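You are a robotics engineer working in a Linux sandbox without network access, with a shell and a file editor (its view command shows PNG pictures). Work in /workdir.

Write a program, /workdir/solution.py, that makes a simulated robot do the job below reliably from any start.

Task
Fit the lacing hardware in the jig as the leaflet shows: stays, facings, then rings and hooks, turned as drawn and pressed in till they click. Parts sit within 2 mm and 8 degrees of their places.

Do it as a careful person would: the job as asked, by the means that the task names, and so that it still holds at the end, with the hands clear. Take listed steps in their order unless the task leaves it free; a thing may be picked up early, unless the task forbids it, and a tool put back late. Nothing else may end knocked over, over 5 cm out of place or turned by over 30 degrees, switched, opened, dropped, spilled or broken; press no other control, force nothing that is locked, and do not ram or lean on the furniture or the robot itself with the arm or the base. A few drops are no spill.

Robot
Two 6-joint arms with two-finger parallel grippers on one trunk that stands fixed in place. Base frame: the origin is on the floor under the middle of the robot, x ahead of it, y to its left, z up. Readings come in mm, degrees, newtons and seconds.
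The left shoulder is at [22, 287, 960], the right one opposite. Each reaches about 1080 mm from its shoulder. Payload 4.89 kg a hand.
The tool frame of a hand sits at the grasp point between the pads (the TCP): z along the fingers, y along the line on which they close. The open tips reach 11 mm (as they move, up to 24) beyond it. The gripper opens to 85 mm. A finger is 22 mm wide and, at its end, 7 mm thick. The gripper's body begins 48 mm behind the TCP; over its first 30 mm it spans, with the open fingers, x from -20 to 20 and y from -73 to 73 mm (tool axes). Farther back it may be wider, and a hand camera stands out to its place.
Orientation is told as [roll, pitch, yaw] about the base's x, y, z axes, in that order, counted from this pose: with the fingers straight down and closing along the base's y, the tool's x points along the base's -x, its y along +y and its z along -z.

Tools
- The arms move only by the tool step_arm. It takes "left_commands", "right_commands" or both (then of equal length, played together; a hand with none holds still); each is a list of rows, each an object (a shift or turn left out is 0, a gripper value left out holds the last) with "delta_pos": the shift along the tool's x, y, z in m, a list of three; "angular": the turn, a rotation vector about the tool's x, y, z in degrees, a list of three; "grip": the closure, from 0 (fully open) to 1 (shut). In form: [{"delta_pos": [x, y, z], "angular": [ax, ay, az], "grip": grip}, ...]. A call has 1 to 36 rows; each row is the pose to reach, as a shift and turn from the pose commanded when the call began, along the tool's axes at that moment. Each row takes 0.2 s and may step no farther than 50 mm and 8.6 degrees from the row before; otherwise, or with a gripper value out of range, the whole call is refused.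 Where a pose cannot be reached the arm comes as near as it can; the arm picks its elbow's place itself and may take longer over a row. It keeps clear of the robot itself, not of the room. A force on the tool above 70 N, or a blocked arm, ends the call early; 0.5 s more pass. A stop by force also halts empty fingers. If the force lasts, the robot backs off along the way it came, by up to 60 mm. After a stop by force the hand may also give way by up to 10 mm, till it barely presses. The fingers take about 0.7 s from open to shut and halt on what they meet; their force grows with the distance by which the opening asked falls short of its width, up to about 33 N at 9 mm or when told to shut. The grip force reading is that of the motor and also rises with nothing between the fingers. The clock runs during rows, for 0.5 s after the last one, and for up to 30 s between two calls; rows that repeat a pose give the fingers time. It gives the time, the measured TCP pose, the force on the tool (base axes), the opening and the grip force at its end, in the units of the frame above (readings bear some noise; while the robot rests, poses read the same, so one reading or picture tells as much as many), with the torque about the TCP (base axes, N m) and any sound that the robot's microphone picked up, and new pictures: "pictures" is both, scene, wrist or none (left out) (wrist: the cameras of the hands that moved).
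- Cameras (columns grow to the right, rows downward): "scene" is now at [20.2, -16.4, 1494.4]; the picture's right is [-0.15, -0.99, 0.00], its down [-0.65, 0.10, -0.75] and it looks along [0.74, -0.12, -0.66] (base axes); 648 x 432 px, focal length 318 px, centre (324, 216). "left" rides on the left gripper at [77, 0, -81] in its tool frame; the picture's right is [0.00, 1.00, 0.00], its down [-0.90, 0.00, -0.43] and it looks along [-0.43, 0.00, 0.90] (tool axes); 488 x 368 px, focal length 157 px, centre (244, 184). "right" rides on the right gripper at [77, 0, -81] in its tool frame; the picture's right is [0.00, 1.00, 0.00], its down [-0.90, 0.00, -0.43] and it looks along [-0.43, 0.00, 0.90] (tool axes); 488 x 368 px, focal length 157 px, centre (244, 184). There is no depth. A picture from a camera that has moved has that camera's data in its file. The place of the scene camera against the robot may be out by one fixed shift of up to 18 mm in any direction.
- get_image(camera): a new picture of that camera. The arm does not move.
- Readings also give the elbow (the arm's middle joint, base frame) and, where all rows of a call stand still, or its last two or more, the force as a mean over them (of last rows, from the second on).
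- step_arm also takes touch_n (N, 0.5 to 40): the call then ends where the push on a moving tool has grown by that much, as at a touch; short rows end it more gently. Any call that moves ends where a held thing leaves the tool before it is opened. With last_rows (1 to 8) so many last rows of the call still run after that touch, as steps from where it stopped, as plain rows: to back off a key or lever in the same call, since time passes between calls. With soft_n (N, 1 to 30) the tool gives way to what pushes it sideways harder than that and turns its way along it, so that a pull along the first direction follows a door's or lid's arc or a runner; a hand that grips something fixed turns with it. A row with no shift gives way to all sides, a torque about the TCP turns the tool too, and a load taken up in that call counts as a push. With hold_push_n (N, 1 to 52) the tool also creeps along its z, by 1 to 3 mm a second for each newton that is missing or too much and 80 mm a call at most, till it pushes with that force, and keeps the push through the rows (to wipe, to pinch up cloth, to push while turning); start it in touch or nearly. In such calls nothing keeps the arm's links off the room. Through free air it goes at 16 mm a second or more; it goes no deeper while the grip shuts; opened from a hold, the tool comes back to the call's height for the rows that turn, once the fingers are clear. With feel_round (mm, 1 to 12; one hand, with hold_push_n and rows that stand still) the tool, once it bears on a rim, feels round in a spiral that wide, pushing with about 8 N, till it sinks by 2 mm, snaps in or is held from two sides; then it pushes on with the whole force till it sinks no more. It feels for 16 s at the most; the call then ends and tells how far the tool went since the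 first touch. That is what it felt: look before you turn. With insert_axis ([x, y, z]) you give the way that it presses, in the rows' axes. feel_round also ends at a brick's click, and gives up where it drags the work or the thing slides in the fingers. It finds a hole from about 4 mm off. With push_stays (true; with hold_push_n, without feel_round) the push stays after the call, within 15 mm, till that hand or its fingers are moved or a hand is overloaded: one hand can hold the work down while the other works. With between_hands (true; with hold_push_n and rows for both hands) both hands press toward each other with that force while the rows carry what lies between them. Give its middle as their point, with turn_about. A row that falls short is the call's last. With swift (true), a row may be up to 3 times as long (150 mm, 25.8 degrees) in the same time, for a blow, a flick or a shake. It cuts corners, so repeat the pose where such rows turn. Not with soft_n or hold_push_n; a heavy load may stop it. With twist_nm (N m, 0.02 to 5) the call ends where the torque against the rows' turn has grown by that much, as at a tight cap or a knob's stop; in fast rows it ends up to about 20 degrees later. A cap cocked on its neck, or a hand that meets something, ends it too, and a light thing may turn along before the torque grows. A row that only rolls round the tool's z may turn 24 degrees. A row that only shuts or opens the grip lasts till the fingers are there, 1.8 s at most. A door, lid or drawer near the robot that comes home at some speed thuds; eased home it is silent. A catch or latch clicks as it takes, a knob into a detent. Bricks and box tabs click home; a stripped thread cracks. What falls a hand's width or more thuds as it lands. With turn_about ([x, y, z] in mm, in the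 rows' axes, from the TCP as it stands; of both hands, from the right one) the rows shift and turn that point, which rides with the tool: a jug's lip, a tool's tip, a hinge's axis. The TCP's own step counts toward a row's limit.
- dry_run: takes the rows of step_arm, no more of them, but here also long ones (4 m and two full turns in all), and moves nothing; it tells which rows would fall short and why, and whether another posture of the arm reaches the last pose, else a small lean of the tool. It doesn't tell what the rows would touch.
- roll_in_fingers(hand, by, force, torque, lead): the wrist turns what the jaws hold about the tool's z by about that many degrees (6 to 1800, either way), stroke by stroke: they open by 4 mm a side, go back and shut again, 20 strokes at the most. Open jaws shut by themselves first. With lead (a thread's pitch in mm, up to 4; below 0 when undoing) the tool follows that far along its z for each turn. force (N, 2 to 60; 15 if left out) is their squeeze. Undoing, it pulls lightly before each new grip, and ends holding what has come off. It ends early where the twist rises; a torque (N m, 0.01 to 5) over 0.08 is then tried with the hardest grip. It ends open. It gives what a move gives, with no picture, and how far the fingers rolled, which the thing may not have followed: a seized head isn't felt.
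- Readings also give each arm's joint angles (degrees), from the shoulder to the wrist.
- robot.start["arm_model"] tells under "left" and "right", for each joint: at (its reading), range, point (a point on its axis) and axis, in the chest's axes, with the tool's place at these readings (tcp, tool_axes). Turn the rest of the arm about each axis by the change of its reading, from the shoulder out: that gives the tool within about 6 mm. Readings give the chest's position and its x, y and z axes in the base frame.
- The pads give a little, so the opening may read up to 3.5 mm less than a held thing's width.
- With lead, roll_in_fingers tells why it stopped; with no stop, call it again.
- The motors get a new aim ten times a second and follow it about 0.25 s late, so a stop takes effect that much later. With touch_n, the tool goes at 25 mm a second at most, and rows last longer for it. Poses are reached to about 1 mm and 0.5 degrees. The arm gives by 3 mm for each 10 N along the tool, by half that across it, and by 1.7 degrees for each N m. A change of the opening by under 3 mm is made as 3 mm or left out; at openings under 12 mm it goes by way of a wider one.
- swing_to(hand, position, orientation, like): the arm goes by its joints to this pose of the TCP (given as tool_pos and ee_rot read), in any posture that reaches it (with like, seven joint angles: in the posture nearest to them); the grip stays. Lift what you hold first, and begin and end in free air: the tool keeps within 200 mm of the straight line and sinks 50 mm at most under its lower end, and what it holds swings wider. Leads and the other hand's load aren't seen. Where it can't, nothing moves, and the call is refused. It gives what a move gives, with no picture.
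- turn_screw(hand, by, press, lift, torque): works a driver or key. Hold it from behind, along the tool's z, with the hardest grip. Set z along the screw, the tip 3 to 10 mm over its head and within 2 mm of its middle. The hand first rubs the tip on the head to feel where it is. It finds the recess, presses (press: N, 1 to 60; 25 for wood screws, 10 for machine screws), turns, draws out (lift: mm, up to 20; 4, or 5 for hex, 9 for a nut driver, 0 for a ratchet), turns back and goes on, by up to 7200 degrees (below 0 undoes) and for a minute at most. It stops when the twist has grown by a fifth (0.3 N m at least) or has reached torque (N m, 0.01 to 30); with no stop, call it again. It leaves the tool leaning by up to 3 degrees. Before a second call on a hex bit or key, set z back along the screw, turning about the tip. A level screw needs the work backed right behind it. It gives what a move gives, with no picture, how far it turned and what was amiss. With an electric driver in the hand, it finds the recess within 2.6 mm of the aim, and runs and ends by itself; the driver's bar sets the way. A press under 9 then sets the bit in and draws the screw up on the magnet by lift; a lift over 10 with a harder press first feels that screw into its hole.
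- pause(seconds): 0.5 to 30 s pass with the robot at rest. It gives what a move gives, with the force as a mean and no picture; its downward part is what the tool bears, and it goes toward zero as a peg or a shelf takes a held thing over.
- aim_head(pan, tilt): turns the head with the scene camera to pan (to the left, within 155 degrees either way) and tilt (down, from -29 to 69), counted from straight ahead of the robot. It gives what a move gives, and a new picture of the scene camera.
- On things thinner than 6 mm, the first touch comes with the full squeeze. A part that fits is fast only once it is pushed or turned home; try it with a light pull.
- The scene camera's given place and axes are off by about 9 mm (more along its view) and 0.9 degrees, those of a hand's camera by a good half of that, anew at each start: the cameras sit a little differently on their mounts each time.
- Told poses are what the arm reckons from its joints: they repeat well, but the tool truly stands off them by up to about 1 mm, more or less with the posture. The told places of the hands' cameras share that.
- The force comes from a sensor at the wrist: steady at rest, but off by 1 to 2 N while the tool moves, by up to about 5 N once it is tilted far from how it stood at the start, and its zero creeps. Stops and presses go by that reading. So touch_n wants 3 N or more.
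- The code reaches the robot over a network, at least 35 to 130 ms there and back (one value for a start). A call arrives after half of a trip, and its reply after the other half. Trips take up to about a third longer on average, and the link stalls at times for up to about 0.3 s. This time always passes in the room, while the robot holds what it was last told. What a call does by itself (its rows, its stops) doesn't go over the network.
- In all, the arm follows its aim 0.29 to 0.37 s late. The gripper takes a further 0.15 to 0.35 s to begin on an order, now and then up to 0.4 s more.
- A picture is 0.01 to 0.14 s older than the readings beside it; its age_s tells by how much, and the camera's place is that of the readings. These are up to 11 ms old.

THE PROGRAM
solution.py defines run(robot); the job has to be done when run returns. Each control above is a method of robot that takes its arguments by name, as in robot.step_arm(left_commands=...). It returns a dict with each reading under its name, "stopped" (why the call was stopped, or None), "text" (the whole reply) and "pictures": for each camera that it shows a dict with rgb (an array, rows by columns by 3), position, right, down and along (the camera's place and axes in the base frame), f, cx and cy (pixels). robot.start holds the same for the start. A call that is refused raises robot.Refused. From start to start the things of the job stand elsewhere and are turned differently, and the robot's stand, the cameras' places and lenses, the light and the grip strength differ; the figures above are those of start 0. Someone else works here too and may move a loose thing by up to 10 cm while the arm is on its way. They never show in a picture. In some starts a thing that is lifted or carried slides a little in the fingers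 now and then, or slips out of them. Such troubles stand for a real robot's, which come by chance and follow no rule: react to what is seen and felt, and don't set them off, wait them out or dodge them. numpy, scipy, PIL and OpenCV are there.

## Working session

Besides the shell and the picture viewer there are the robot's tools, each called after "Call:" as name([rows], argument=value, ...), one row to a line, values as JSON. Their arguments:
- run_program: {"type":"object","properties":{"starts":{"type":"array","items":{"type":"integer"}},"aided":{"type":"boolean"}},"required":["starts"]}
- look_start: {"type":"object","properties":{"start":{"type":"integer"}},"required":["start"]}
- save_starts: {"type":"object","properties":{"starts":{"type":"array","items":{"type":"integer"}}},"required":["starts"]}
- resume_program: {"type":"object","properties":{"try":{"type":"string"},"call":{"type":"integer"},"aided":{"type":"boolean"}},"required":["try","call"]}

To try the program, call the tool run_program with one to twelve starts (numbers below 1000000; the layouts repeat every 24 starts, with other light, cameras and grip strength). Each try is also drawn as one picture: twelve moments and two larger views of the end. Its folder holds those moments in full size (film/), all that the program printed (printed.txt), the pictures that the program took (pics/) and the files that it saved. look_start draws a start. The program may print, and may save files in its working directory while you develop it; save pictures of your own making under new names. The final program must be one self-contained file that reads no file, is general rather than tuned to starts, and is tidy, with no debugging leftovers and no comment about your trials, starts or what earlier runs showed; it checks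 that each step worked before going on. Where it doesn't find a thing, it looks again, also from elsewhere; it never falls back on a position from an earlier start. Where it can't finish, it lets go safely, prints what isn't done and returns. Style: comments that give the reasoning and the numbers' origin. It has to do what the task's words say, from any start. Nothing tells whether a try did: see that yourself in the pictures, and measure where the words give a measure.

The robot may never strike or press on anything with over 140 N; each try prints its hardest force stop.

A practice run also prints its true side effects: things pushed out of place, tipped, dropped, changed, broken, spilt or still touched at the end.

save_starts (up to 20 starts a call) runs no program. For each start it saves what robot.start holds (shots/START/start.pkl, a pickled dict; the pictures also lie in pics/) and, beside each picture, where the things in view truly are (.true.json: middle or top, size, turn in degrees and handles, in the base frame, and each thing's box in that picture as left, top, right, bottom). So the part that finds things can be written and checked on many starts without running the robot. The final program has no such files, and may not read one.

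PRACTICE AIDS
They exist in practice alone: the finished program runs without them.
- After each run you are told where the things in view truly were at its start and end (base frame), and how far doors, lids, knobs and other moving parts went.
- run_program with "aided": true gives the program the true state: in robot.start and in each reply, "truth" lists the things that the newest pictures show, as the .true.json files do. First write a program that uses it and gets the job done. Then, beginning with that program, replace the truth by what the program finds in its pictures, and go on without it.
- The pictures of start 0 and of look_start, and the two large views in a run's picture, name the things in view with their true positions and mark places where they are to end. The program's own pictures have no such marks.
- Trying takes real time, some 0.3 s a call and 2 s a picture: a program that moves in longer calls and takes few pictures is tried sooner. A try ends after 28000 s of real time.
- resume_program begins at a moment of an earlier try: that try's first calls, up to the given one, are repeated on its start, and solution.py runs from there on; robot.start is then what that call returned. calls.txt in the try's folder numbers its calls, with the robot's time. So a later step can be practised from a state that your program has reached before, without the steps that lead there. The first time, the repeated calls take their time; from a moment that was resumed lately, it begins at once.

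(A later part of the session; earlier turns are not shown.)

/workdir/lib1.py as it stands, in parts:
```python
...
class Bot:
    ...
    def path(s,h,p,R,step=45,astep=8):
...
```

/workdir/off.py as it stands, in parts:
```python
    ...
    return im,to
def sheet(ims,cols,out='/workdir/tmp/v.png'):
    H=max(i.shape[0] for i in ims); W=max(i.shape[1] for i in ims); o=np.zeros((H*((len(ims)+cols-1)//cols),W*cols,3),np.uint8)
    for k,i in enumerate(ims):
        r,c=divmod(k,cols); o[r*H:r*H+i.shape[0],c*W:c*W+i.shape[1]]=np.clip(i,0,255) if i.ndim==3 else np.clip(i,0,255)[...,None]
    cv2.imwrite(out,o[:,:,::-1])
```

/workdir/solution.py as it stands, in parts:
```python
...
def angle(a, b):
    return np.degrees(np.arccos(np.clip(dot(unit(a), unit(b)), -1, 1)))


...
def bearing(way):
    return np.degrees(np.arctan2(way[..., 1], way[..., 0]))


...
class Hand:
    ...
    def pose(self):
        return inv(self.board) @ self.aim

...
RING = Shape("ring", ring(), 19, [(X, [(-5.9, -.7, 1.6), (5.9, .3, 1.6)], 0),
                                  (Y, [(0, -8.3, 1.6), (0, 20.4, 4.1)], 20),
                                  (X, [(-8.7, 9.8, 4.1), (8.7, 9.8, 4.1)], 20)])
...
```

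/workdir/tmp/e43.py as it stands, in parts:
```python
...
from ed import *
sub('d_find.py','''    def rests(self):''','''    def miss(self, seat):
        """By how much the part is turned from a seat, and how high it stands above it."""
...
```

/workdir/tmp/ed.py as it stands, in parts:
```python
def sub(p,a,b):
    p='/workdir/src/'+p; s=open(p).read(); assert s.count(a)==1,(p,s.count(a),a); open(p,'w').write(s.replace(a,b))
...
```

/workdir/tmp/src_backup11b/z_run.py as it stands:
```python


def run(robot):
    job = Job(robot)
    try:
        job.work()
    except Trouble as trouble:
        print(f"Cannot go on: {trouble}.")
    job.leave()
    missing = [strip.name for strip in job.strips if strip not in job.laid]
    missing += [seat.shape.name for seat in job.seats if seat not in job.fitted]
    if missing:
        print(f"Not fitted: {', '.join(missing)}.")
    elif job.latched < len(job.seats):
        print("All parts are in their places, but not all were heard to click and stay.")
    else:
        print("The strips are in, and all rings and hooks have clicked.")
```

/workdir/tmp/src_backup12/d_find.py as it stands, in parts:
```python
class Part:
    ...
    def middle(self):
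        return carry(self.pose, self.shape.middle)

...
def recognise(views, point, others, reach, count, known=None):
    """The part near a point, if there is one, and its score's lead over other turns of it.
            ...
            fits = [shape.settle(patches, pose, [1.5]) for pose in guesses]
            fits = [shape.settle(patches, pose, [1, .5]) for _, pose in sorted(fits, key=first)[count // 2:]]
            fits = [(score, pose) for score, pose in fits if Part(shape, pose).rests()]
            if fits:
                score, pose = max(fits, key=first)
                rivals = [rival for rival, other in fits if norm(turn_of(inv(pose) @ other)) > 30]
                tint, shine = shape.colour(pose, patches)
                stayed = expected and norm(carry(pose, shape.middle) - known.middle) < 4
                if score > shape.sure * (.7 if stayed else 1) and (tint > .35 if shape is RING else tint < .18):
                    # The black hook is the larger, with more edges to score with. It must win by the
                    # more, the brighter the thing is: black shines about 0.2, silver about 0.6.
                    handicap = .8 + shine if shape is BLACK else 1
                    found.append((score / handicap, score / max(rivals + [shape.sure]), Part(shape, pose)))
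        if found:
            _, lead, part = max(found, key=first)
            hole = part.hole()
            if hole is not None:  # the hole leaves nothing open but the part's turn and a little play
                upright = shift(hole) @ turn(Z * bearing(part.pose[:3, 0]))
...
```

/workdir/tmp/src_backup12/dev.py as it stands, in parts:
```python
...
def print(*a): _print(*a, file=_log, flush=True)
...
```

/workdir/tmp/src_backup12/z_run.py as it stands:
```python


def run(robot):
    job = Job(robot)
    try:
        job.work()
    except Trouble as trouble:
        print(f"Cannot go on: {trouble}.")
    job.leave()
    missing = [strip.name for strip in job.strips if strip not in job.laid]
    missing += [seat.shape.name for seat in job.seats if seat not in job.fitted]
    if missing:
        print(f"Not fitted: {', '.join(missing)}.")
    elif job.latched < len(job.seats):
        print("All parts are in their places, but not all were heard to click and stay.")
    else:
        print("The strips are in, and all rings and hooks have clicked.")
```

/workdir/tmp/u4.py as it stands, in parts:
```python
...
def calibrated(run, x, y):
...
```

```bash
cd /workdir && cat tmp/ed.py && cat tmp/u4.py && cat tmp/u5.py && grep -n "def colour" -A22 src/c_parts.py && grep -n "def yellow" -A10 src/*.py
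```

```text
def sub(p,a,b):
    p='/workdir/src/'+p; s=open(p).read(); assert s.count(a)==1,(p,s.count(a),a); open(p,'w').write(s.replace(a,b))
def between(p,a,z,b):
    p='/workdir/src/'+p; s=open(p).read(); assert s.count(a)==1,(p,s.count(a),a); i=s.index(a); j=s.index(z,i+1) if z else len(s); open(p,'w').write(s[:i]+b+s[j:])
from u1 import *
import types
def calibrated(run, x, y):
    B0 = shift((x, y, 760)); cal = {}
    holes = np.vstack([TRAY_HOLES, jig_holes(-1, JIG_FLOOR), jig_holes(1, JIG_FLOOR)])
    for name in ('right', 'left'):
        fs = [f for f in pics(run) if name in os.path.basename(f) and not os.path.basename(f).startswith('000')][:8]
        h = types.SimpleNamespace(board=B0, mount=CAMERA); views = []
        for f in fs:
            v = loadp(f, rigid()); tool = v.tool; v.pose = inv(h.board) @ tool @ h.mount
            line_up(v, holes); views.append((v, tool))
            for reach in (6, 3): counts = Hand.fit_mount(h, views, holes, reach)
        cal[name] = h.board, h.mount
    def get(n):
        f = glob.glob(f'runs/{run}/pics/{int(n):03d}_*[t].json')[0]; B, M = cal['left' if 'left' in os.path.basename(f) else 'right']
        v = loadp(f, rigid()); v.tool = inv(B) @ v.tool; v.pose = v.tool @ M; return v
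    return get
if __name__ == '__main__':
    get = calibrated('040_start23', 782, 30); at = np.array([-7, -133, 14.])
    for g in [(915, 916, 917), (955, 956, 957), (958, 959, 960), (1057, 1058, 1059), (1153, 1154, 1155), (1166, 1167, 1168), (1201, 1202, 1203), (1224, 1225, 1226), (1342, 1343, 1344), (1345, 1346, 1347)]:
        vs = [get(n) for n in g]; patches = [close_up(v, at, []) for v in vs]
        for shape in (SILVER, BLACK):
            fits = [shape.settle(patches, pose, [1.5]) for pose in shape.guesses(patches, at, 10, 8)]
            fits = [shape.settle(patches, pose, [1, .5]) for _, pose in sorted(fits, key=first)[4:]]
            s, p = max(fits, key=first); P = Part(shape, p)
            print(g, shape.name, round(s, 1), P.middle, round(bearing(p[:3, 0])), round(angle(p[:3, 2], Z)), P.rests(), np.array(shape.colour(p, patches)))
    v = get(955)
    print([yellow(v.sample(np.array([[x, -170., 19]]))[0]).round(2) for x in (-50, -5, 40)])
from off import *
import re, subprocess
def best(vs, at, shape, reach=10, count=8):
    patches = [close_up(v, at, []) for v in vs]
    fits = [shape.settle(patches, pose, [1.5]) for pose in shape.guesses(patches, at, reach, count)]
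    fits = [shape.settle(patches, pose, [1, .5]) for _, pose in sorted(fits, key=first)[count // 2:]]
    fits = [f for f in fits if Part(shape, f[1]).rests()]
    if not fits: return None
    s, p = max(fits, key=first)
    return s / shape.sure, shape.colour(p, patches)[0], Part(shape, p)
part = int(sys.argv[1]); k = 0
for d in sorted(glob.glob('runs/03[0-48]_start*'))[part::2]:
    run = d[5:]
    txt = subprocess.run(['./lg.sh', run, '260'], capture_output=True, text=True).stdout.split('\n')
    prev = 0
    for l in txt:
        m = re.search(r'v(\d+) c\d+\] inspect \[(.*?)\] -> None \((\d+), \S+\) (.*)', l)
        a = re.search(r'^\[\d+ v(\d+)', l)
        if m and int(m.group(1)) - prev >= 2:
            n = int(m.group(1)); at = np.array(m.group(2).split(), float)
            try: vs = [loadv(f'runs/{run}/v{i:03d}.pkl') for i in range(max(n - 2, prev + 1), n + 1)]
            except Exception: continue
            for shape in (SILVER, BLACK):
                b = best(vs, at, shape)
                k += 1
                if b and b[0] > .9: print(run, n, shape.name[:3], f'{b[0]:.2f} tint {b[1]:.2f}', b[2].middle.round(), m.group(4)[:60], flush=True)
        if a: prev = int(a.group(1))
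print('tested', k)
139:    def colour(self, pose, patches):
140-        """How yellow the part is at a pose, and how bright against what is round it in the view that glints least."""
141-        inside = carry(pose, self.sparse[self.sparse[:, 2] > 0] * .8)
142-        seen = [lookup(patch.rgb, patch.pixels(inside)) for patch in patches]
143-        return (np.mean([np.median(yellow(rgb)) for rgb in seen]),
144-                min(np.percentile(rgb.mean(1), 75) / np.percentile(patch.rgb.mean(2), 75)
145-                    for rgb, patch in zip(seen, patches)))
146-
147-    def coarse(self, field):
148-        return cv2.GaussianBlur(field, (0, 0), 1.4)[::2, ::2]
149-
150-    def guesses(self, patches, point, reach, count):
151-        """Poses within reach (mm) of a point whose outlines best meet the edges in all patches."""
152-        if self.outlines is None:
153-            drawn = [self.draw(shift(Z * 80) @ rigid(side.T) @ shift(-self.middle), 80)[0] for side in self.sides]
154-            self.outlines = unit(np.array([self.coarse(pairs(field))[2:-2, 2:-2].ravel() for field in drawn]))
155-        spins = np.arange(self.SPINS) * 360 / self.SPINS
156-        turns = (turn(spins[:, None] * Z)[:, None, :3, :3] @ self.sides.swapaxes(1, 2)).reshape(-1, 3, 3)
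157-        steps = np.arange(-reach, reach + .1, 1.25)
158-        places = point + grid(steps, steps, steps)
159-        places = places[norm(places - point, axis=1) <= reach]
160-        tables, size, half = [], 2 * self.half + 1, self.half + reach
161-        for patch in patches:
src/c_parts.py:53:def yellow(rgb):
src/c_parts.py-54-    return (rgb[..., 1] - rgb[..., 2]) / (rgb[..., 1] + 5)
src/c_parts.py-55-
src/c_parts.py-56-
src/c_parts.py-57-def facing(along):
src/c_parts.py-58-    """Frames whose z runs along the given directions."""
src/c_parts.py-59-    right = unit(np.cross(along, (.01, .02, 1)))
src/c_parts.py-60-    return np.stack([right, np.cross(unit(along), right), unit(along)], -1)
src/c_parts.py-61-
src/c_parts.py-62-
src/c_parts.py-63-class Patch:
```

```bash
cd /workdir && cat tmp/u1.py && ls runs | tail -15 && cat mk.sh
```

```text
"""end check of unaided runs: RUN:x:y ..."""
from off import *
import json,os
seats=[Part(shape, shift(jig_holes(side, FACING_TOP)[k]) @ turn(Z * 90 * side)) for k, shape in enumerate(ROW) for side in (1, -1)]
def pics(run):
    fs=[f for f in glob.glob(f'runs/{run}/pics/*.json') if 'scene' not in f and 'true' not in f]
    return sorted(fs,key=lambda f:int(os.path.basename(f).split('_')[0]))
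def loadp(f,B):
    d=json.load(open(f)); d['rgb']=cv2.imread(f[:-4]+'png')[:,:,::-1].copy()
    A=np.stack([d[k] for k in('right','down','along')],1); u,_,vt=np.linalg.svd(A)
    P=inv(B)@rigid(u@vt,d['position']); v=View(d,P,P@inv(CAMERA)); v.name=os.path.basename(f); return v
def refine(v):
    use=[s for s in seats if clarity(v,s.middle,15)>.15]
    for share,rounds,tries in((7,10,400),(1.5,8,120),(.4,6,100)):
        P=[close_up(v,s.middle) for s in use]; E=[s.shape.edges(s.pose,p,120) for s,p in zip(use,P)]
        def score(T): return sum(agreement([p],[e],T@s.pose) for s,p,e in zip(use,P,E))
        T=climb(score,rigid(),np.mean([s.middle for s in use],0),share*np.array([.1,.1,.1,.7,.7,.7]),rounds,tries)
        v.pose=inv(T)@v.pose
if __name__=='__main__':
    ims=[]
    for a in sys.argv[1:]:
        run,x,y=a.split(':'); B=shift((float(x),float(y),760))
        V=[loadp(f,B) for f in pics(run)[-6:]]
        for v in V: refine(v)
        off=[];yaw=[];sc=[]
        for seat in seats:
            patches=[close_up(v,seat.middle,[s for s in seats if s is not seat]) for v in best_views(V,seat.middle,3)]
            s,pose=seat.shape.settle(patches, seat.pose, [1, .5], (0, 0, 4, .7, .7, 0))
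            off.append(norm((pose-seat.pose)[:2,3])); yaw.append(turn_of(inv(seat.pose)@pose)[2]); sc.append(s/seat.shape.sure)
        print(run,'max off %.1f max yaw %.0f min score %.2f'%(max(off),max(np.abs(yaw)),min(sc)))
        G=plane(np.arange(62,-62,-.4),np.arange(115,-115,-.4),32)
        w=np.array([clarity(v,G)**8 for v in V]); w/=w.sum(0)+1e-12
        im=sum(k[...,None]*v.sample(G) for k,v in zip(w,V)).astype(np.uint8)
        cv2.putText(im,run[-7:],(4,14),0,.5,(255,255,0)); ims.append(im)
    sheet(ims,3)
038_start62
038_start64
039_start36
039_start37
039_start41
040_start108
040_start109
040_start110
040_start111
040_start112
040_start113
040_start114
040_start115
040_start22
040_start23
#!/bin/bash
# usage: mk.sh exp.py  -> solution.py (dev build)
cd /workdir; cat src/[a-y]_*.py src/dev.py "$@" > solution.py; python3 -c "import ast;ast.parse(open('solution.py').read())"
```

```bash
cd /workdir && python3 - <<'E'
import sys; sys.path.insert(0,'/workdir/tmp')
from ed import sub
sub('d_find.py',
"""                if score > shape.sure * (.7 if stayed else 1) and (tint > .35 if shape is RING else tint < .18):
""",
"""                # Steel mirrors the wood round it, so a hook that matches clearly may be nearly as yellow as wood.
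                in_colour = tint > .35 if shape is RING else tint < (.3 if score > 1.2 * shape.sure else .18)
                if score > shape.sure * (.7 if stayed else 1) and in_colour:
""")
E
cat src/[a-y]_*.py src/z_run.py > solution.py && awk 'length>120' solution.py | wc -l && diff solution.py tmp/final_v2.py; head -20 off.py
cat > tmp/u6.py <<'E'
from u4 import *
get = calibrated('040_start23', 782, 30); at = np.array([-7, -133, 14.])
for g in [(915, 916, 917), (955, 956, 957), (958, 959, 960), (1057, 1058, 1059), (1153, 1154, 1155), (1166, 1167, 1168), (1201, 1202, 1203), (1224, 1225, 1226), (1342, 1343, 1344), (1345, 1346, 1347)]:
    vs = [get(n) for n in g]
    p, lead = recognise(vs, at, [], 10, 8)
    print(g, None if p is None else (p.shape.name, p.middle.round(1), round(bearing(p.pose[:3,0])), round(angle(p.pose[:3,2],Z))), round(lead,2), flush=True)
E
PYTHONPATH=$PYTHONPATH:.:tmp timeout 550 python3 tmp/u6.py
```

```text
0
1008,1010c1008
<                 # Steel mirrors the wood round it, so a hook that matches clearly may be nearly as yellow as wood.
<                 in_colour = tint > .35 if shape is RING else tint < (.3 if score > 1.2 * shape.sure else .18)
<                 if score > shape.sure * (.7 if stayed else 1) and in_colour:
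---
>                 if score > shape.sure * (.7 if stayed else 1) and (tint > .35 if shape is RING else tint < .18):
import pickle,glob,sys,time
for _f in sorted(glob.glob('/workdir/src/[a-x]_*.py')): exec(compile(open(_f).read(),_f,'exec'))
np.set_printoptions(precision=2, suppress=True, linewidth=200)
def loadv(f,cal=None):
    d=pickle.load(open(f,'rb')); d['rgb']=cv2.imdecode(d['png'],1)
    r=d['read']; h=d['hand']; roll,pitch,yaw=r[h+'_ee_rot']
    base=shift(r[h+'_tool_pos'])@turn(Z*yaw)@turn(Y*pitch)@turn(X*roll)@DOWN
    B,M=(d['board'],d['mount']) if cal is None else cal[h]
    v=View(d,inv(B)@base@M,inv(B)@base); v.d=d; v.base=base; v.hand=h; v.tag=d['tag']; v.n=int(f[-7:-4]); v.B=B; v.M=M
    return v
def loadrun(run):
    st=pickle.load(open(f'/workdir/runs/{run}/cal.pkl','rb'))
    cal={h['name']:(h['board'],h['mount']) for h in st['hands']}
    return [loadv(f,cal) for f in sorted(glob.glob(f'/workdir/runs/{run}/v[0-9]*.pkl'))]
def crop(v,at,r=22,n=240):
    w=unit(at-v.eye); a=unit(np.cross(w,Z)+1e-6*X); b=np.cross(w,a); s=np.linspace(-r,r,n)
    P=at+s[None,:,None]*a+s[:,None,None]*b
    uv=v.pixels(P).astype(np.float32)
    im=cv2.remap(v.rgb,uv,None,cv2.INTER_CUBIC)
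    def to(pts):
(915, 916, 917) ('silver hook', array([  -5.9, -132. ,   14.5]), 0, 111) 1.56
(955, 956, 957) None 0
(958, 959, 960) ('silver hook', array([  -5.8, -132.3,   14.6]), 10, 112) 1.64
(1057, 1058, 1059) ('silver hook', array([  -6.1, -132.1,   14.9]), 4, 112) 1.3
(1153, 1154, 1155) ('silver hook', array([  -5.7, -131.8,   14.2]), 8, 111) 1.27
(1166, 1167, 1168) ('silver hook', array([  -6.1, -132.4,   14.5]), 4, 111) 1.71
(1201, 1202, 1203) ('silver hook', array([  -6. , -132. ,   14.8]), -4, 112) 1.56
(1224, 1225, 1226) ('silver hook', array([  -5.8, -132. ,   14.7]), 5, 113) 1.18
(1342, 1343, 1344) ('silver hook', array([  -5.9, -132.5,   14.1]), 1, 109) 1.69
(1345, 1346, 1347) ('silver hook', array([  -6.1, -132.2,   13.8]), 6, 111) 1.31
```

Call:
run_program(starts=[116,117,119,120,121,122,123,124,125,126])

```text
start 116: the program ran to its end; ended at 2346 s after 780 calls; force stops 0; side effects: none; picture: runs/041_start116/film.png
truly, at the start (base frame, mm): white backing stay middle [798.0, 221.0, 777.0], turned -90.0 degrees; leather facing middle [749.0, 221.0, 777.0], turned -90.0 degrees; white backing stay middle [866.0, 221.0, 777.0], turned 90.0 degrees; leather facing middle [915.0, 221.0, 777.0], turned 90.0 degrees; brass lace ring middle [767.0, -185.0, 778.0], turned -90.0 degrees; brass lace ring middle [726.0, -119.0, 767.0], turned -72.0 degrees; brass lace ring middle [767.0, -257.0, 778.0], turned -90.0 degrees; brass lace ring middle [767.0, -293.0, 778.0], turned -90.0 degrees; brass lace ring middle [808.0, -324.0, 768.0], turned -165.0 degrees; brass lace ring middle [884.0, -342.0, 768.0], turned 63.0 degrees; brass lace ring middle [812.0, -257.0, 778.0], turned -90.0 degrees; silver speed hook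 middle [850.0, -221.0, 779.0], turned -90.0 degrees; silver speed hook middle [895.0, -221.0, 779.0], turned -84.0 degrees; silver speed hook middle [849.0, -152.0, 774.0], turned -41.0 degrees; silver speed hook middle [957.0, 30.0, 766.0], turned -67.0 degrees; black locking hook middle [793.0, -355.0, 767.0], turned -52.0 degrees
truly, at the end (base frame, mm): leather facing middle [791.0, -21.0, 788.0], turned -90.0 degrees; white backing stay middle [875.0, -21.0, 785.0], turned 90.0 degrees; leather facing middle [875.0, -21.0, 788.0], turned 90.0 degrees; silver speed hook middle [868.0, -80.0, 790.0], turned 90.0 degrees; silver speed hook middle [865.0, -56.0, 790.0], turned 90.0 degrees; silver speed hook middle [872.0, -104.0, 790.0], turned 90.0 degrees
truly, parts that move: count key slides from 0 (shut) to 6 (open) mm: -0 at the start, -0 to -0 on the way, -0 at the end; boot tongue turns from 0 (shut) to 75 (open) degrees: -0 at the start, -0 to -0 on the way, -0 at the end; detector switch slides from 0 (shut) to 16 (open) mm: 0 at the start, 0 to 0 on the way, 0 at the end; zero key slides from 0 (shut) to 6 (open) mm: -0 at the start, -0 to -0 on the way, -0 at the end; boot tongue turns from 0 (shut) to 75 (open) degrees: -0 at the start, -0 to -0 on the way, -0 at the end; boot tongue turns from 0 (shut) to 75 (open) degrees: -0 at the start, -0 to -0 on the way, -0 at the end
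trying again: the work board is not in sight
trying again: something slipped out of the left hand
trying again: something slipped out of the left hand
trying again: something slipped out of the left hand
trying again: something slipped out of the right hand
The strips are in, and all rings and hooks have clicked.

start 117: the program ran to its end; ended at 2500 s after 790 calls; force stops 0; side effects: none; picture: runs/041_start117/film.png
truly, at the start (base frame, mm): white backing stay middle [748.0, 121.0, 777.0], turned -90.0 degrees; leather facing middle [699.0, 121.0, 777.0], turned -90.0 degrees; white backing stay middle [816.0, 121.0, 777.0], turned 90.0 degrees; leather facing middle [865.0, 121.0, 777.0], turned 90.0 degrees; brass lace ring middle [653.0, -182.0, 769.0], turned 35.0 degrees; brass lace ring middle [717.0, -357.0, 778.0], turned -90.0 degrees; brass lace ring middle [658.0, -426.0, 768.0], turned -173.0 degrees; brass lace ring middle [665.0, -374.0, 765.0], turned 96.0 degrees; brass lace ring middle [810.0, -441.0, 768.0], turned 147.0 degrees; brass lace ring middle [762.0, -357.0, 778.0], turned -90.0 degrees; brass lace ring middle [742.0, -451.0, 768.0], turned 73.0 degrees; silver speed hook middle [801.0, -393.0, 779.0], turned -90.0 degrees; silver speed hook middle [684.0, -64.0, 774.0], turned -48.0 degrees; silver speed hook middle [846.0, -321.0, 779.0], turned -90.0 degrees; black locking hook middle [924.0, -387.0, 767.0], turned -34.0 degrees; setting jig middle [782.0, -120.0, 778.0], turned -90.0 degrees
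truly, at the end (base frame, mm): white backing stay middle [741.0, -121.0, 785.0], turned -90.0 degrees; leather facing middle [741.0, -121.0, 788.0], turned -90.0 degrees; white backing stay middle [826.0, -121.0, 785.0], turned 90.0 degrees; leather facing middle [826.0, -121.0, 788.0], turned 90.0 degrees; brass lace ring middle [808.0, -84.0, 789.0], turned 91.0 degrees; brass lace ring middle [808.0, -60.0, 789.0], turned 90.0 degrees; brass lace ring middle [758.0, -36.0, 789.0], turned -89.0 degrees; brass lace ring middle [759.0, -84.0, 789.0], turned -90.0 degrees; brass lace ring middle [759.0, -60.0, 789.0], turned -89.0 degrees; brass lace ring middle [759.0, -108.0, 789.0], turned -90.0 degrees; brass lace ring middle [808.0, -108.0, 789.0], turned 90.0 degrees; silver speed hook middle [818.0, -180.0, 790.0], turned 90.0 degrees; silver speed hook middle [822.0, -204.0, 790.0], turned 92.0 degrees; leaflet middle [780.0, 470.0, 893.0], turned -90.0 degrees
truly, parts that move: zero key slides from 0 (shut) to 6 (open) mm: -0 at the start, -0 to -0 on the way, -0 at the end; count key slides from 0 (shut) to 6 (open) mm: -0 at the start, -0 to -0 on the way, -0 at the end; detector switch slides from 0 (shut) to 16 (open) mm: 0 at the start, 0 to 0 on the way, 0 at the end; boot tongue turns from 0 (shut) to 75 (open) degrees: -0 at the start, -0 to -0 on the way, -0 at the end; boot tongue turns from 0 (shut) to 73 (open) degrees: -0 at the start, -0 to -0 on the way, -0 at the end
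trying again: the black hook has moved in the fingers
The strips are in, and all rings and hooks have clicked.

start 119: the program ran to its end; ended at 3121 s after 912 calls; force stops 0; side effects: none; picture: runs/041_start119/film.png
truly, at the start (base frame, mm): white backing stay middle [748.0, 271.0, 777.0], turned -90.0 degrees; leather facing middle [699.0, 271.0, 777.0], turned -90.0 degrees; white backing stay middle [816.0, 271.0, 777.0], turned 90.0 degrees; leather facing middle [865.0, 271.0, 777.0], turned 90.0 degrees; brass lace ring middle [717.0, -171.0, 778.0], turned -90.0 degrees; brass lace ring middle [658.0, -140.0, 765.0], turned 101.0 degrees; brass lace ring middle [655.0, -207.0, 768.0], turned 143.0 degrees; brass lace ring middle [669.0, -16.0, 765.0], turned -168.0 degrees; brass lace ring middle [741.0, -109.0, 773.0], turned 96.0 degrees; silver speed hook middle [862.0, -296.0, 766.0], turned -81.0 degrees; silver speed hook middle [687.0, -284.0, 768.0], turned -117.0 degrees; black locking hook middle [836.0, -290.0, 768.0], turned -126.0 degrees; black locking hook middle [737.0, -307.0, 767.0], turned -155.0 degrees; setting jig middle [782.0, 30.0, 778.0], turned -90.0 degrees; hardware kit board middle [782.0, 55.0, 769.0], turned -90.0 degrees
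truly, at the end (base frame, mm): white backing stay middle [740.0, 29.0, 785.0], turned -90.0 degrees; leather facing middle [740.0, 29.0, 788.0], turned -90.0 degrees; leather facing middle [825.0, 30.0, 788.0], turned 90.0 degrees; silver speed hook middle [748.0, -30.0, 790.0], turned -90.0 degrees; silver speed hook middle [744.0, -54.0, 790.0], turned -90.0 degrees; black locking hook middle [752.0, 18.0, 791.0], turned -90.0 degrees
truly, parts that move: count key slides from 0 (shut) to 6 (open) mm: -0 at the start, -0 to -0 on the way, -0 at the end; zero key slides from 0 (shut) to 6 (open) mm: -0 at the start, -0 to -0 on the way, -0 at the end; boot tongue turns from 0 (shut) to 75 (open) degrees: -0 at the start, -0 to -0 on the way, -0 at the end; detector switch slides from 0 (shut) to 16 (open) mm: 0 at the start, 0 to 0 on the way, 0 at the end; boot tongue turns from 0 (shut) to 75 (open) degrees: -0 at the start, -0 to -0 on the way, -0 at the end; boot tongue turns from 0 (shut) to 73 (open) degrees: -0 at the start, -0 to -0 on the way, -0 at the end; boot tongue turns from 0 (shut) to 75 (open) degrees: -0 at the start, -0 to -0 on the way, -0 at the end; boot tongue turns from 0 (shut) to 67 (open) degrees: -0 at the start, -0 to -0 on the way, -0 at the end
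The strips are in, and all rings and hooks have clicked.

start 120: the program ran to its end; ended at 2035 s after 669 calls; force stops 0; side effects: none; picture: runs/041_start120/film.png
truly, at the start (base frame, mm): white backing stay middle [698.0, 121.0, 777.0], turned -90.0 degrees; leather facing middle [649.0, 121.0, 777.0], turned -90.0 degrees; white backing stay middle [766.0, 121.0, 777.0], turned 90.0 degrees; leather facing middle [815.0, 121.0, 777.0], turned 90.0 degrees; brass lace ring middle [634.0, -164.0, 768.0], turned -49.0 degrees; brass lace ring middle [764.0, -425.0, 768.0], turned -25.0 degrees; brass lace ring middle [621.0, -444.0, 765.0], turned 170.0 degrees; brass lace ring middle [834.0, -171.0, 768.0], turned 78.0 degrees; brass lace ring middle [712.0, -321.0, 778.0], turned -90.0 degrees; brass lace ring middle [695.0, -455.0, 768.0], turned -80.0 degrees; silver speed hook middle [626.0, -364.0, 767.0], turned 152.0 degrees; silver speed hook middle [625.0, -322.0, 767.0], turned 174.0 degrees; silver speed hook middle [827.0, -95.0, 774.0], turned -95.0 degrees; silver speed hook middle [750.0, -393.0, 779.0], turned -90.0 degrees; silver speed hook middle [632.0, -55.0, 774.0], turned 96.0 degrees; black locking hook middle [802.0, -421.0, 775.0], turned 178.0 degrees
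truly, at the end (base frame, mm): white backing stay middle [690.0, -121.0, 785.0], turned -90.0 degrees; leather facing middle [690.0, -121.0, 788.0], turned -90.0 degrees; white backing stay middle [775.0, -121.0, 785.0], turned 90.0 degrees; leather facing middle [775.0, -121.0, 788.0], turned 90.0 degrees; brass lace ring middle [708.0, -60.0, 789.0], turned -90.0 degrees; brass lace ring middle [708.0, -84.0, 789.0], turned -90.0 degrees; brass lace ring middle [757.0, -108.0, 789.0], turned 90.0 degrees; brass lace ring middle [708.0, -36.0, 789.0], turned -90.0 degrees; brass lace ring middle [757.0, -36.0, 789.0], turned 90.0 degrees; brass lace ring middle [708.0, -108.0, 789.0], turned -90.0 degrees; silver speed hook middle [700.0, -156.0, 790.0], turned -90.0 degrees; silver speed hook middle [767.0, -180.0, 790.0], turned 90.0 degrees; silver speed hook middle [694.0, -204.0, 790.0], turned -90.0 degrees; black locking hook middle [702.0, -132.0, 791.0], turned -90.0 degrees; leaflet middle [730.0, 470.0, 893.0], turned -90.0 degrees
truly, parts that move: boot tongue turns from 0 (shut) to 75 (open) degrees: -0 at the start, -0 to -0 on the way, -0 at the end; detector switch slides from 0 (shut) to 16 (open) mm: 0 at the start, 0 to 0 on the way, 0 at the end; count key slides from 0 (shut) to 6 (open) mm: -0 at the start, -0 to -0 on the way, -0 at the end; zero key slides from 0 (shut) to 6 (open) mm: -0 at the start, -0 to -0 on the way, -0 at the end
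The strips are in, and all rings and hooks have clicked.

start 121: the program ran to its end; ended at 2268 s after 736 calls; force stops 0; side effects: none; picture: runs/041_start121/film.png
truly, at the start (base frame, mm): white backing stay middle [798.0, 271.0, 777.0], turned -90.0 degrees; leather facing middle [749.0, 271.0, 777.0], turned -90.0 degrees; white backing stay middle [866.0, 271.0, 777.0], turned 90.0 degrees; leather facing middle [915.0, 271.0, 777.0], turned 90.0 degrees; brass lace ring middle [812.0, -268.0, 776.0], turned 32.0 degrees; brass lace ring middle [767.0, -243.0, 778.0], turned -90.0 degrees; brass lace ring middle [711.0, 14.0, 765.0], turned 111.0 degrees; silver speed hook middle [712.0, -255.0, 768.0], turned -159.0 degrees; silver speed hook middle [735.0, -312.0, 766.0], turned -84.0 degrees; black locking hook middle [710.0, 61.0, 768.0], turned 178.0 degrees
truly, at the end (base frame, mm): leather facing middle [790.0, 29.0, 788.0], turned -90.0 degrees; white backing stay middle [875.0, 29.0, 785.0], turned 90.0 degrees; leather facing middle [875.0, 29.0, 788.0], turned 90.0 degrees; silver speed hook middle [797.0, -30.0, 790.0], turned -90.0 degrees
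truly, parts that move: boot tongue turns from 0 (shut) to 75 (open) degrees: -0 at the start, -0 to -0 on the way, -0 at the end; boot tongue turns from 0 (shut) to 73 (open) degrees: -0 at the start, -0 to -0 on the way, -0 at the end; boot tongue turns from 0 (shut) to 75 (open) degrees: -0 at the start, -0 to -0 on the way, -0 at the end; count key slides from 0 (shut) to 6 (open) mm: -0 at the start, -0 to -0 on the way, -0 at the end; zero key slides from 0 (shut) to 6 (open) mm: -0 at the start, -0 to -0 on the way, -0 at the end; boot tongue turns from 0 (shut) to 75 (open) degrees: -0 at the start, -0 to -0 on the way, -0 at the end
The strips are in, and all rings and hooks have clicked.

start 122: the program ran to its end; ended at 1857 s after 612 calls; force stops 0; side effects: none; picture: runs/041_start122/film.png
truly, at the start (base frame, mm): white backing stay middle [648.0, 321.0, 777.0], turned -90.0 degrees; leather facing middle [599.0, 321.0, 777.0], turned -90.0 degrees; white backing stay middle [716.0, 321.0, 777.0], turned 90.0 degrees; leather facing middle [765.0, 321.0, 777.0], turned 90.0 degrees; brass lace ring middle [561.0, -100.0, 768.0], turned -57.0 degrees; brass lace ring middle [622.0, -236.0, 765.0], turned 54.0 degrees; brass lace ring middle [617.0, -157.0, 778.0], turned -90.0 degrees; brass lace ring middle [617.0, -193.0, 778.0], turned -90.0 degrees; brass lace ring middle [662.0, -85.0, 778.0], turned -90.0 degrees; brass lace ring middle [697.0, -243.0, 765.0], turned 97.0 degrees; brass lace ring middle [662.0, -157.0, 778.0], turned -90.0 degrees; brass lace ring middle [662.0, -193.0, 778.0], turned -90.0 degrees; silver speed hook middle [701.0, -121.0, 779.0], turned -90.0 degrees; silver speed hook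 middle [793.0, 19.0, 769.0], turned -25.0 degrees; silver speed hook middle [570.0, -161.0, 766.0], turned 83.0 degrees; silver speed hook middle [871.0, -175.0, 766.0], turned -14.0 degrees
truly, at the end (base frame, mm): leather facing middle [640.0, 79.0, 788.0], turned -90.0 degrees; leather facing middle [725.0, 79.0, 788.0], turned 90.0 degrees; brass lace ring middle [658.0, 92.0, 789.0], turned -90.0 degrees; brass lace ring middle [658.0, 116.0, 789.0], turned -90.0 degrees; brass lace ring middle [658.0, 140.0, 789.0], turned -90.0 degrees; brass lace ring middle [707.0, 116.0, 789.0], turned 90.0 degrees; brass lace ring middle [658.0, 164.0, 789.0], turned -89.0 degrees; brass lace ring middle [707.0, 92.0, 789.0], turned 90.0 degrees; brass lace ring middle [707.0, 164.0, 789.0], turned 90.0 degrees; brass lace ring middle [707.0, 140.0, 789.0], turned 91.0 degrees; silver speed hook middle [715.0, 44.0, 790.0], turned 90.0 degrees; silver speed hook middle [648.0, 20.0, 790.0], turned -90.0 degrees; silver speed hook middle [718.0, 20.0, 790.0], turned 90.0 degrees; silver speed hook middle [651.0, 44.0, 790.0], turned -89.0 degrees; black locking hook middle [652.0, 68.0, 791.0], turned -90.0 degrees; black locking hook middle [714.0, 68.0, 791.0], turned 90.0 degrees
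truly, parts that move: detector switch slides from 0 (shut) to 16 (open) mm: 0 at the start, 0 to 0 on the way, 0 at the end; boot tongue turns from 0 (shut) to 75 (open) degrees: -0 at the start, -0 to -0 on the way, -0 at the end; count key slides from 0 (shut) to 6 (open) mm: -0 at the start, -0 to -0 on the way, -0 at the end; zero key slides from 0 (shut) to 6 (open) mm: -0 at the start, -0 to -0 on the way, -0 at the end
The strips are in, and all rings and hooks have clicked.

start 123: the program ran to its end; ended at 2200 s after 693 calls; force stops 0; side effects: none; picture: runs/041_start123/film.png
truly, at the start (base frame, mm): white backing stay middle [648.0, 171.0, 777.0], turned -90.0 degrees; leather facing middle [599.0, 171.0, 777.0], turned -90.0 degrees; white backing stay middle [716.0, 171.0, 777.0], turned 90.0 degrees; leather facing middle [765.0, 171.0, 777.0], turned 90.0 degrees; brass lace ring middle [551.0, -321.0, 766.0], turned 63.0 degrees; brass lace ring middle [617.0, -307.0, 778.0], turned -90.0 degrees; brass lace ring middle [575.0, -39.0, 768.0], turned -7.0 degrees; brass lace ring middle [765.0, -395.0, 769.0], turned 45.0 degrees; brass lace ring middle [567.0, -126.0, 765.0], turned 64.0 degrees; brass lace ring middle [571.0, -256.0, 765.0], turned -23.0 degrees; brass lace ring middle [793.0, -140.0, 765.0], turned -59.0 degrees; silver speed hook middle [674.0, -205.0, 774.0], turned -34.0 degrees; silver speed hook middle [705.0, -403.0, 766.0], turned 145.0 degrees; silver speed hook middle [624.0, -398.0, 766.0], turned -37.0 degrees; black locking hook middle [700.0, -307.0, 780.0], turned 138.0 degrees; black locking hook middle [746.0, -343.0, 780.0], turned -90.0 degrees
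truly, at the end (base frame, mm): leather facing middle [640.0, -71.0, 788.0], turned -90.0 degrees; white backing stay middle [725.0, -71.0, 785.0], turned 90.0 degrees; leather facing middle [725.0, -71.0, 788.0], turned 90.0 degrees; brass lace ring middle [707.0, -34.0, 789.0], turned 90.0 degrees; brass lace ring middle [707.0, -58.0, 789.0], turned 90.0 degrees; brass lace ring middle [708.0, 14.0, 789.0], turned 89.0 degrees; brass lace ring middle [658.0, 14.0, 789.0], turned -90.0 degrees; brass lace ring middle [658.0, -58.0, 789.0], turned -90.0 degrees; brass lace ring middle [658.0, -10.0, 789.0], turned -90.0 degrees; brass lace ring middle [658.0, -34.0, 789.0], turned -90.0 degrees; brass lace ring middle [707.0, -10.0, 789.0], turned 90.0 degrees; silver speed hook middle [644.0, -154.0, 791.0], turned -90.0 degrees; silver speed hook middle [648.0, -130.0, 791.0], turned -90.0 degrees; silver speed hook middle [715.0, -106.0, 790.0], turned 88.0 degrees; silver speed hook middle [650.0, -106.0, 791.0], turned -91.0 degrees; black locking hook middle [652.0, -82.0, 792.0], turned -90.0 degrees
truly, parts that move: boot tongue turns from 0 (shut) to 75 (open) degrees: -0 at the start, -0 to -0 on the way, -0 at the end; count key slides from 0 (shut) to 6 (open) mm: -0 at the start, -0 to -0 on the way, -0 at the end; detector switch slides from 0 (shut) to 16 (open) mm: 0 at the start, 0 to 0 on the way, 0 at the end
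The strips are in, and all rings and hooks have clicked.

start 124: the program ran to its end; ended at 2319 s after 758 calls; force stops 0; side effects: none; picture: runs/041_start124/film.png
truly, at the start (base frame, mm): white backing stay middle [698.0, 221.0, 777.0], turned -90.0 degrees; leather facing middle [649.0, 221.0, 777.0], turned -90.0 degrees; white backing stay middle [766.0, 221.0, 777.0], turned 90.0 degrees; leather facing middle [815.0, 221.0, 777.0], turned 90.0 degrees; brass lace ring middle [619.0, -58.0, 765.0], turned -58.0 degrees; brass lace ring middle [667.0, -293.0, 778.0], turned -90.0 degrees; brass lace ring middle [712.0, -185.0, 778.0], turned -90.0 degrees; brass lace ring middle [607.0, -216.0, 765.0], turned 101.0 degrees; silver speed hook middle [608.0, -292.0, 766.0], turned -128.0 degrees; black locking hook middle [604.0, -13.0, 767.0], turned 109.0 degrees; setting jig middle [732.0, -20.0, 778.0], turned -90.0 degrees; hardware kit board middle [732.0, 5.0, 769.0], turned -90.0 degrees
truly, at the end (base frame, mm): white backing stay middle [690.0, -21.0, 785.0], turned -90.0 degrees; leather facing middle [690.0, -21.0, 788.0], turned -90.0 degrees; white backing stay middle [775.0, -21.0, 785.0], turned 90.0 degrees; leather facing middle [775.0, -21.0, 788.0], turned 90.0 degrees; brass lace ring middle [708.0, -8.0, 789.0], turned -89.0 degrees; brass lace ring middle [708.0, 16.0, 789.0], turned -89.0 degrees; brass lace ring middle [708.0, 64.0, 789.0], turned -91.0 degrees; brass lace ring middle [708.0, 40.0, 789.0], turned -89.0 degrees; silver speed hook middle [700.0, -56.0, 790.0], turned -90.0 degrees; silver speed hook middle [767.0, -80.0, 790.0], turned 90.0 degrees; black locking hook middle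 [701.0, -32.0, 791.0], turned -90.0 degrees; black locking hook middle [763.0, -32.0, 791.0], turned 90.0 degrees; leaflet middle [735.0, 567.0, 893.0], turned -92.0 degrees
truly, parts that move: zero key slides from 0 (shut) to 6 (open) mm: -0 at the start, -0 to -0 on the way, -0 at the end; boot tongue turns from 0 (shut) to 75 (open) degrees: -0 at the start, -0 to -0 on the way, -0 at the end; boot tongue turns from 0 (shut) to 73 (open) degrees: -0 at the start, -0 to -0 on the way, -0 at the end; boot tongue turns from 0 (shut) to 75 (open) degrees: -0 at the start, -0 to -0 on the way, -0 at the end; detector switch slides from 0 (shut) to 16 (open) mm: 0 at the start, 0 to 0 on the way, 0 at the end; count key slides from 0 (shut) to 6 (open) mm: -0 at the start, -0 to -0 on the way, -0 at the end; boot tongue turns from 0 (shut) to 67 (open) degrees: -0 at the start, -0 to -0 on the way, -0 at the end; boot tongue turns from 0 (shut) to 75 (open) degrees: -0 at the start, -0 to -0 on the way, -0 at the end
The strips are in, and all rings and hooks have clicked.

start 125: the program ran to its end; ended at 3444 s after 1083 calls; force stops 0; side effects: none; picture: runs/041_start125/film.png
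truly, at the start (base frame, mm): white backing stay middle [698.0, 171.0, 777.0], turned -90.0 degrees; leather facing middle [649.0, 171.0, 777.0], turned -90.0 degrees; white backing stay middle [766.0, 171.0, 777.0], turned 90.0 degrees; leather facing middle [815.0, 171.0, 777.0], turned 90.0 degrees; brass lace ring middle [625.0, -70.0, 765.0], turned -41.0 degrees; brass lace ring middle [618.0, -369.0, 765.0], turned -164.0 degrees; brass lace ring middle [608.0, -230.0, 768.0], turned -4.0 degrees; brass lace ring middle [667.0, -343.0, 778.0], turned -90.0 degrees; brass lace ring middle [848.0, -152.0, 765.0], turned -70.0 degrees; brass lace ring middle [852.0, -311.0, 765.0], turned -91.0 degrees; brass lace ring middle [620.0, -283.0, 764.0], turned 10.0 degrees; brass lace ring middle [660.0, -406.0, 768.0], turned -87.0 degrees; silver speed hook middle [846.0, -364.0, 766.0], turned 175.0 degrees; silver speed hook middle [854.0, -203.0, 767.0], turned 53.0 degrees; silver speed hook middle [749.0, -208.0, 774.0], turned 37.0 degrees; silver speed hook middle [795.0, -235.0, 779.0], turned -90.0 degrees
truly, at the end (base frame, mm): white backing stay middle [690.0, -71.0, 785.0], turned -90.0 degrees; leather facing middle [690.0, -71.0, 788.0], turned -90.0 degrees; white backing stay middle [775.0, -71.0, 785.0], turned 90.0 degrees; leather facing middle [775.0, -71.0, 788.0], turned 90.0 degrees; brass lace ring middle [757.0, -34.0, 789.0], turned 91.0 degrees; brass lace ring middle [757.0, -10.0, 789.0], turned 90.0 degrees; brass lace ring middle [708.0, -34.0, 789.0], turned -90.0 degrees; brass lace ring middle [757.0, 14.0, 789.0], turned 90.0 degrees; brass lace ring middle [708.0, -58.0, 789.0], turned -89.0 degrees; brass lace ring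 middle [708.0, -10.0, 789.0], turned -90.0 degrees; brass lace ring middle [708.0, 14.0, 789.0], turned -90.0 degrees; brass lace ring middle [757.0, -58.0, 789.0], turned 90.0 degrees; silver speed hook middle [772.0, -154.0, 790.0], turned 90.0 degrees; silver speed hook middle [694.0, -154.0, 790.0], turned -89.0 degrees; silver speed hook middle [765.0, -106.0, 790.0], turned 91.0 degrees; silver speed hook middle [700.0, -106.0, 790.0], turned -90.0 degrees
truly, parts that move: detector switch slides from 0 (shut) to 16 (open) mm: 0 at the start, 0 to 0 on the way, 0 at the end; boot tongue turns from 0 (shut) to 75 (open) degrees: -0 at the start, -0 to -0 on the way, -0 at the end
trying again: something slipped out of the right hand
trying again: something slipped out of the right hand
trying again: something slipped out of the right hand
trying again: something slipped out of the right hand
trying again: the silver hook does not stand in the fingers as it should
trying again: something slipped out of the right hand
trying again: something slipped out of the right hand
trying again: something slipped out of the right hand
The strips are in, and all rings and hooks have clicked.

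start 126: the program ran to its end; ended at 2165 s after 720 calls; force stops 0; side effects: none; picture: runs/041_start126/film.png
truly, at the start (base frame, mm): white backing stay middle [748.0, 321.0, 777.0], turned -90.0 degrees; leather facing middle [699.0, 321.0, 777.0], turned -90.0 degrees; white backing stay middle [816.0, 321.0, 777.0], turned 90.0 degrees; leather facing middle [865.0, 321.0, 777.0], turned 90.0 degrees; brass lace ring middle [717.0, -85.0, 778.0], turned -90.0 degrees; brass lace ring middle [675.0, -178.0, 767.0], turned -70.0 degrees; brass lace ring middle [671.0, 94.0, 765.0], turned -1.0 degrees; brass lace ring middle [767.0, -244.0, 764.0], turned 168.0 degrees; brass lace ring middle [833.0, -239.0, 769.0], turned -76.0 degrees; brass lace ring middle [658.0, -35.0, 765.0], turned 174.0 degrees; brass lace ring middle [762.0, -193.0, 778.0], turned -90.0 degrees; silver speed hook middle [797.0, -56.0, 774.0], turned -78.0 degrees; silver speed hook middle [676.0, -113.0, 770.0], turned -102.0 degrees; silver speed hook middle [755.0, -121.0, 779.0], turned 83.0 degrees; silver speed hook middle [855.0, -302.0, 766.0], turned -68.0 degrees; black locking hook middle [899.0, -48.0, 768.0], turned 7.0 degrees
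truly, at the end (base frame, mm): leather facing middle [740.0, 79.0, 788.0], turned -90.0 degrees; leather facing middle [825.0, 79.0, 788.0], turned 90.0 degrees; brass lace ring middle [807.0, 164.0, 789.0], turned 90.0 degrees; brass lace ring middle [758.0, 140.0, 789.0], turned -89.0 degrees; brass lace ring middle [758.0, 116.0, 789.0], turned -90.0 degrees; brass lace ring middle [807.0, 116.0, 789.0], turned 90.0 degrees; brass lace ring middle [807.0, 140.0, 789.0], turned 91.0 degrees; brass lace ring middle [807.0, 92.0, 789.0], turned 90.0 degrees; brass lace ring middle [758.0, 164.0, 789.0], turned -90.0 degrees; silver speed hook middle [748.0, 20.0, 790.0], turned -90.0 degrees; black locking hook middle [751.0, 68.0, 791.0], turned -90.0 degrees
truly, parts that move: zero key slides from 0 (shut) to 6 (open) mm: -0 at the start, -0 to -0 on the way, -0 at the end; detector switch slides from 0 (shut) to 16 (open) mm: 0 at the start, 0 to 0 on the way, 0 at the end; count key slides from 0 (shut) to 6 (open) mm: -0 at the start, -0 to -0 on the way, -0 at the end; boot tongue turns from 0 (shut) to 75 (open) degrees: -0 at the start, -0 to -0 on the way, -0 at the end; boot tongue turns from 0 (shut) to 75 (open) degrees: -0 at the start, -0 to -0 on the way, -0 at the end; boot tongue turns from 0 (shut) to 73 (open) degrees: -0 at the start, -0 to -0 on the way, -0 at the end; boot tongue turns from 0 (shut) to 75 (open) degrees: -0 at the start, -0 to -0 on the way, -0 at the end
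trying again: something slipped out of the left hand
trying again: something slipped out of the left hand
The strips are in, and all rings and hooks have clicked.
```

```bash
cd /workdir && PYTHONPATH=$PYTHONPATH:. timeout 570 python3 tmp/u1.py 041_start116:832:-20 041_start117:782:-120 041_start119:782:30 041_start120:732:-120 041_start121:832:30 041_start122:682:80 041_start123:682:-70 041_start124:732:-20 041_start125:732:-70 041_start126:782:80
```

```text
041_start116 max off 0.5 max yaw 1 min score 1.43
041_start117 max off 0.5 max yaw 3 min score 1.46
041_start119 max off 0.5 max yaw 1 min score 1.16
041_start120 max off 0.4 max yaw 2 min score 1.27
041_start121 max off 0.5 max yaw 2 min score 1.41
041_start122 max off 0.4 max yaw 2 min score 1.33
041_start123 max off 0.6 max yaw 3 min score 1.02
041_start124 max off 0.4 max yaw 1 min score 1.40
041_start125 max off 0.4 max yaw 2 min score 1.39
041_start126 max off 0.4 max yaw 2 min score 1.39
```

```bash
cd /workdir && ls runs/041_start123 runs/041_start123/film; ls runs/041_start123/pics | tail -8; ls runs/041_start123/pics | grep -c true; ls runs/041_start124/film
```

```text
runs/041_start123:
calls.txt
film
film.png
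pics
printed.txt
solution.py

runs/041_start123/film:
00_0s.png
01_59s.png
02_103s.png
03_209s.png
04_338s.png
05_529s.png
06_739s.png
07_1014s.png
08_1249s.png
09_1540s.png
10_1808s.png
11_2200s.png
753_right.json
753_right.png
754_right.json
754_right.png
755_right.json
755_right.png
756_right.json
756_right.png
0
00_0s.png
01_57s.png
02_120s.png
03_204s.png
04_330s.png
05_526s.png
06_812s.png
07_1062s.png
08_1311s.png
09_1531s.png
10_1887s.png
11_2319s.png
```

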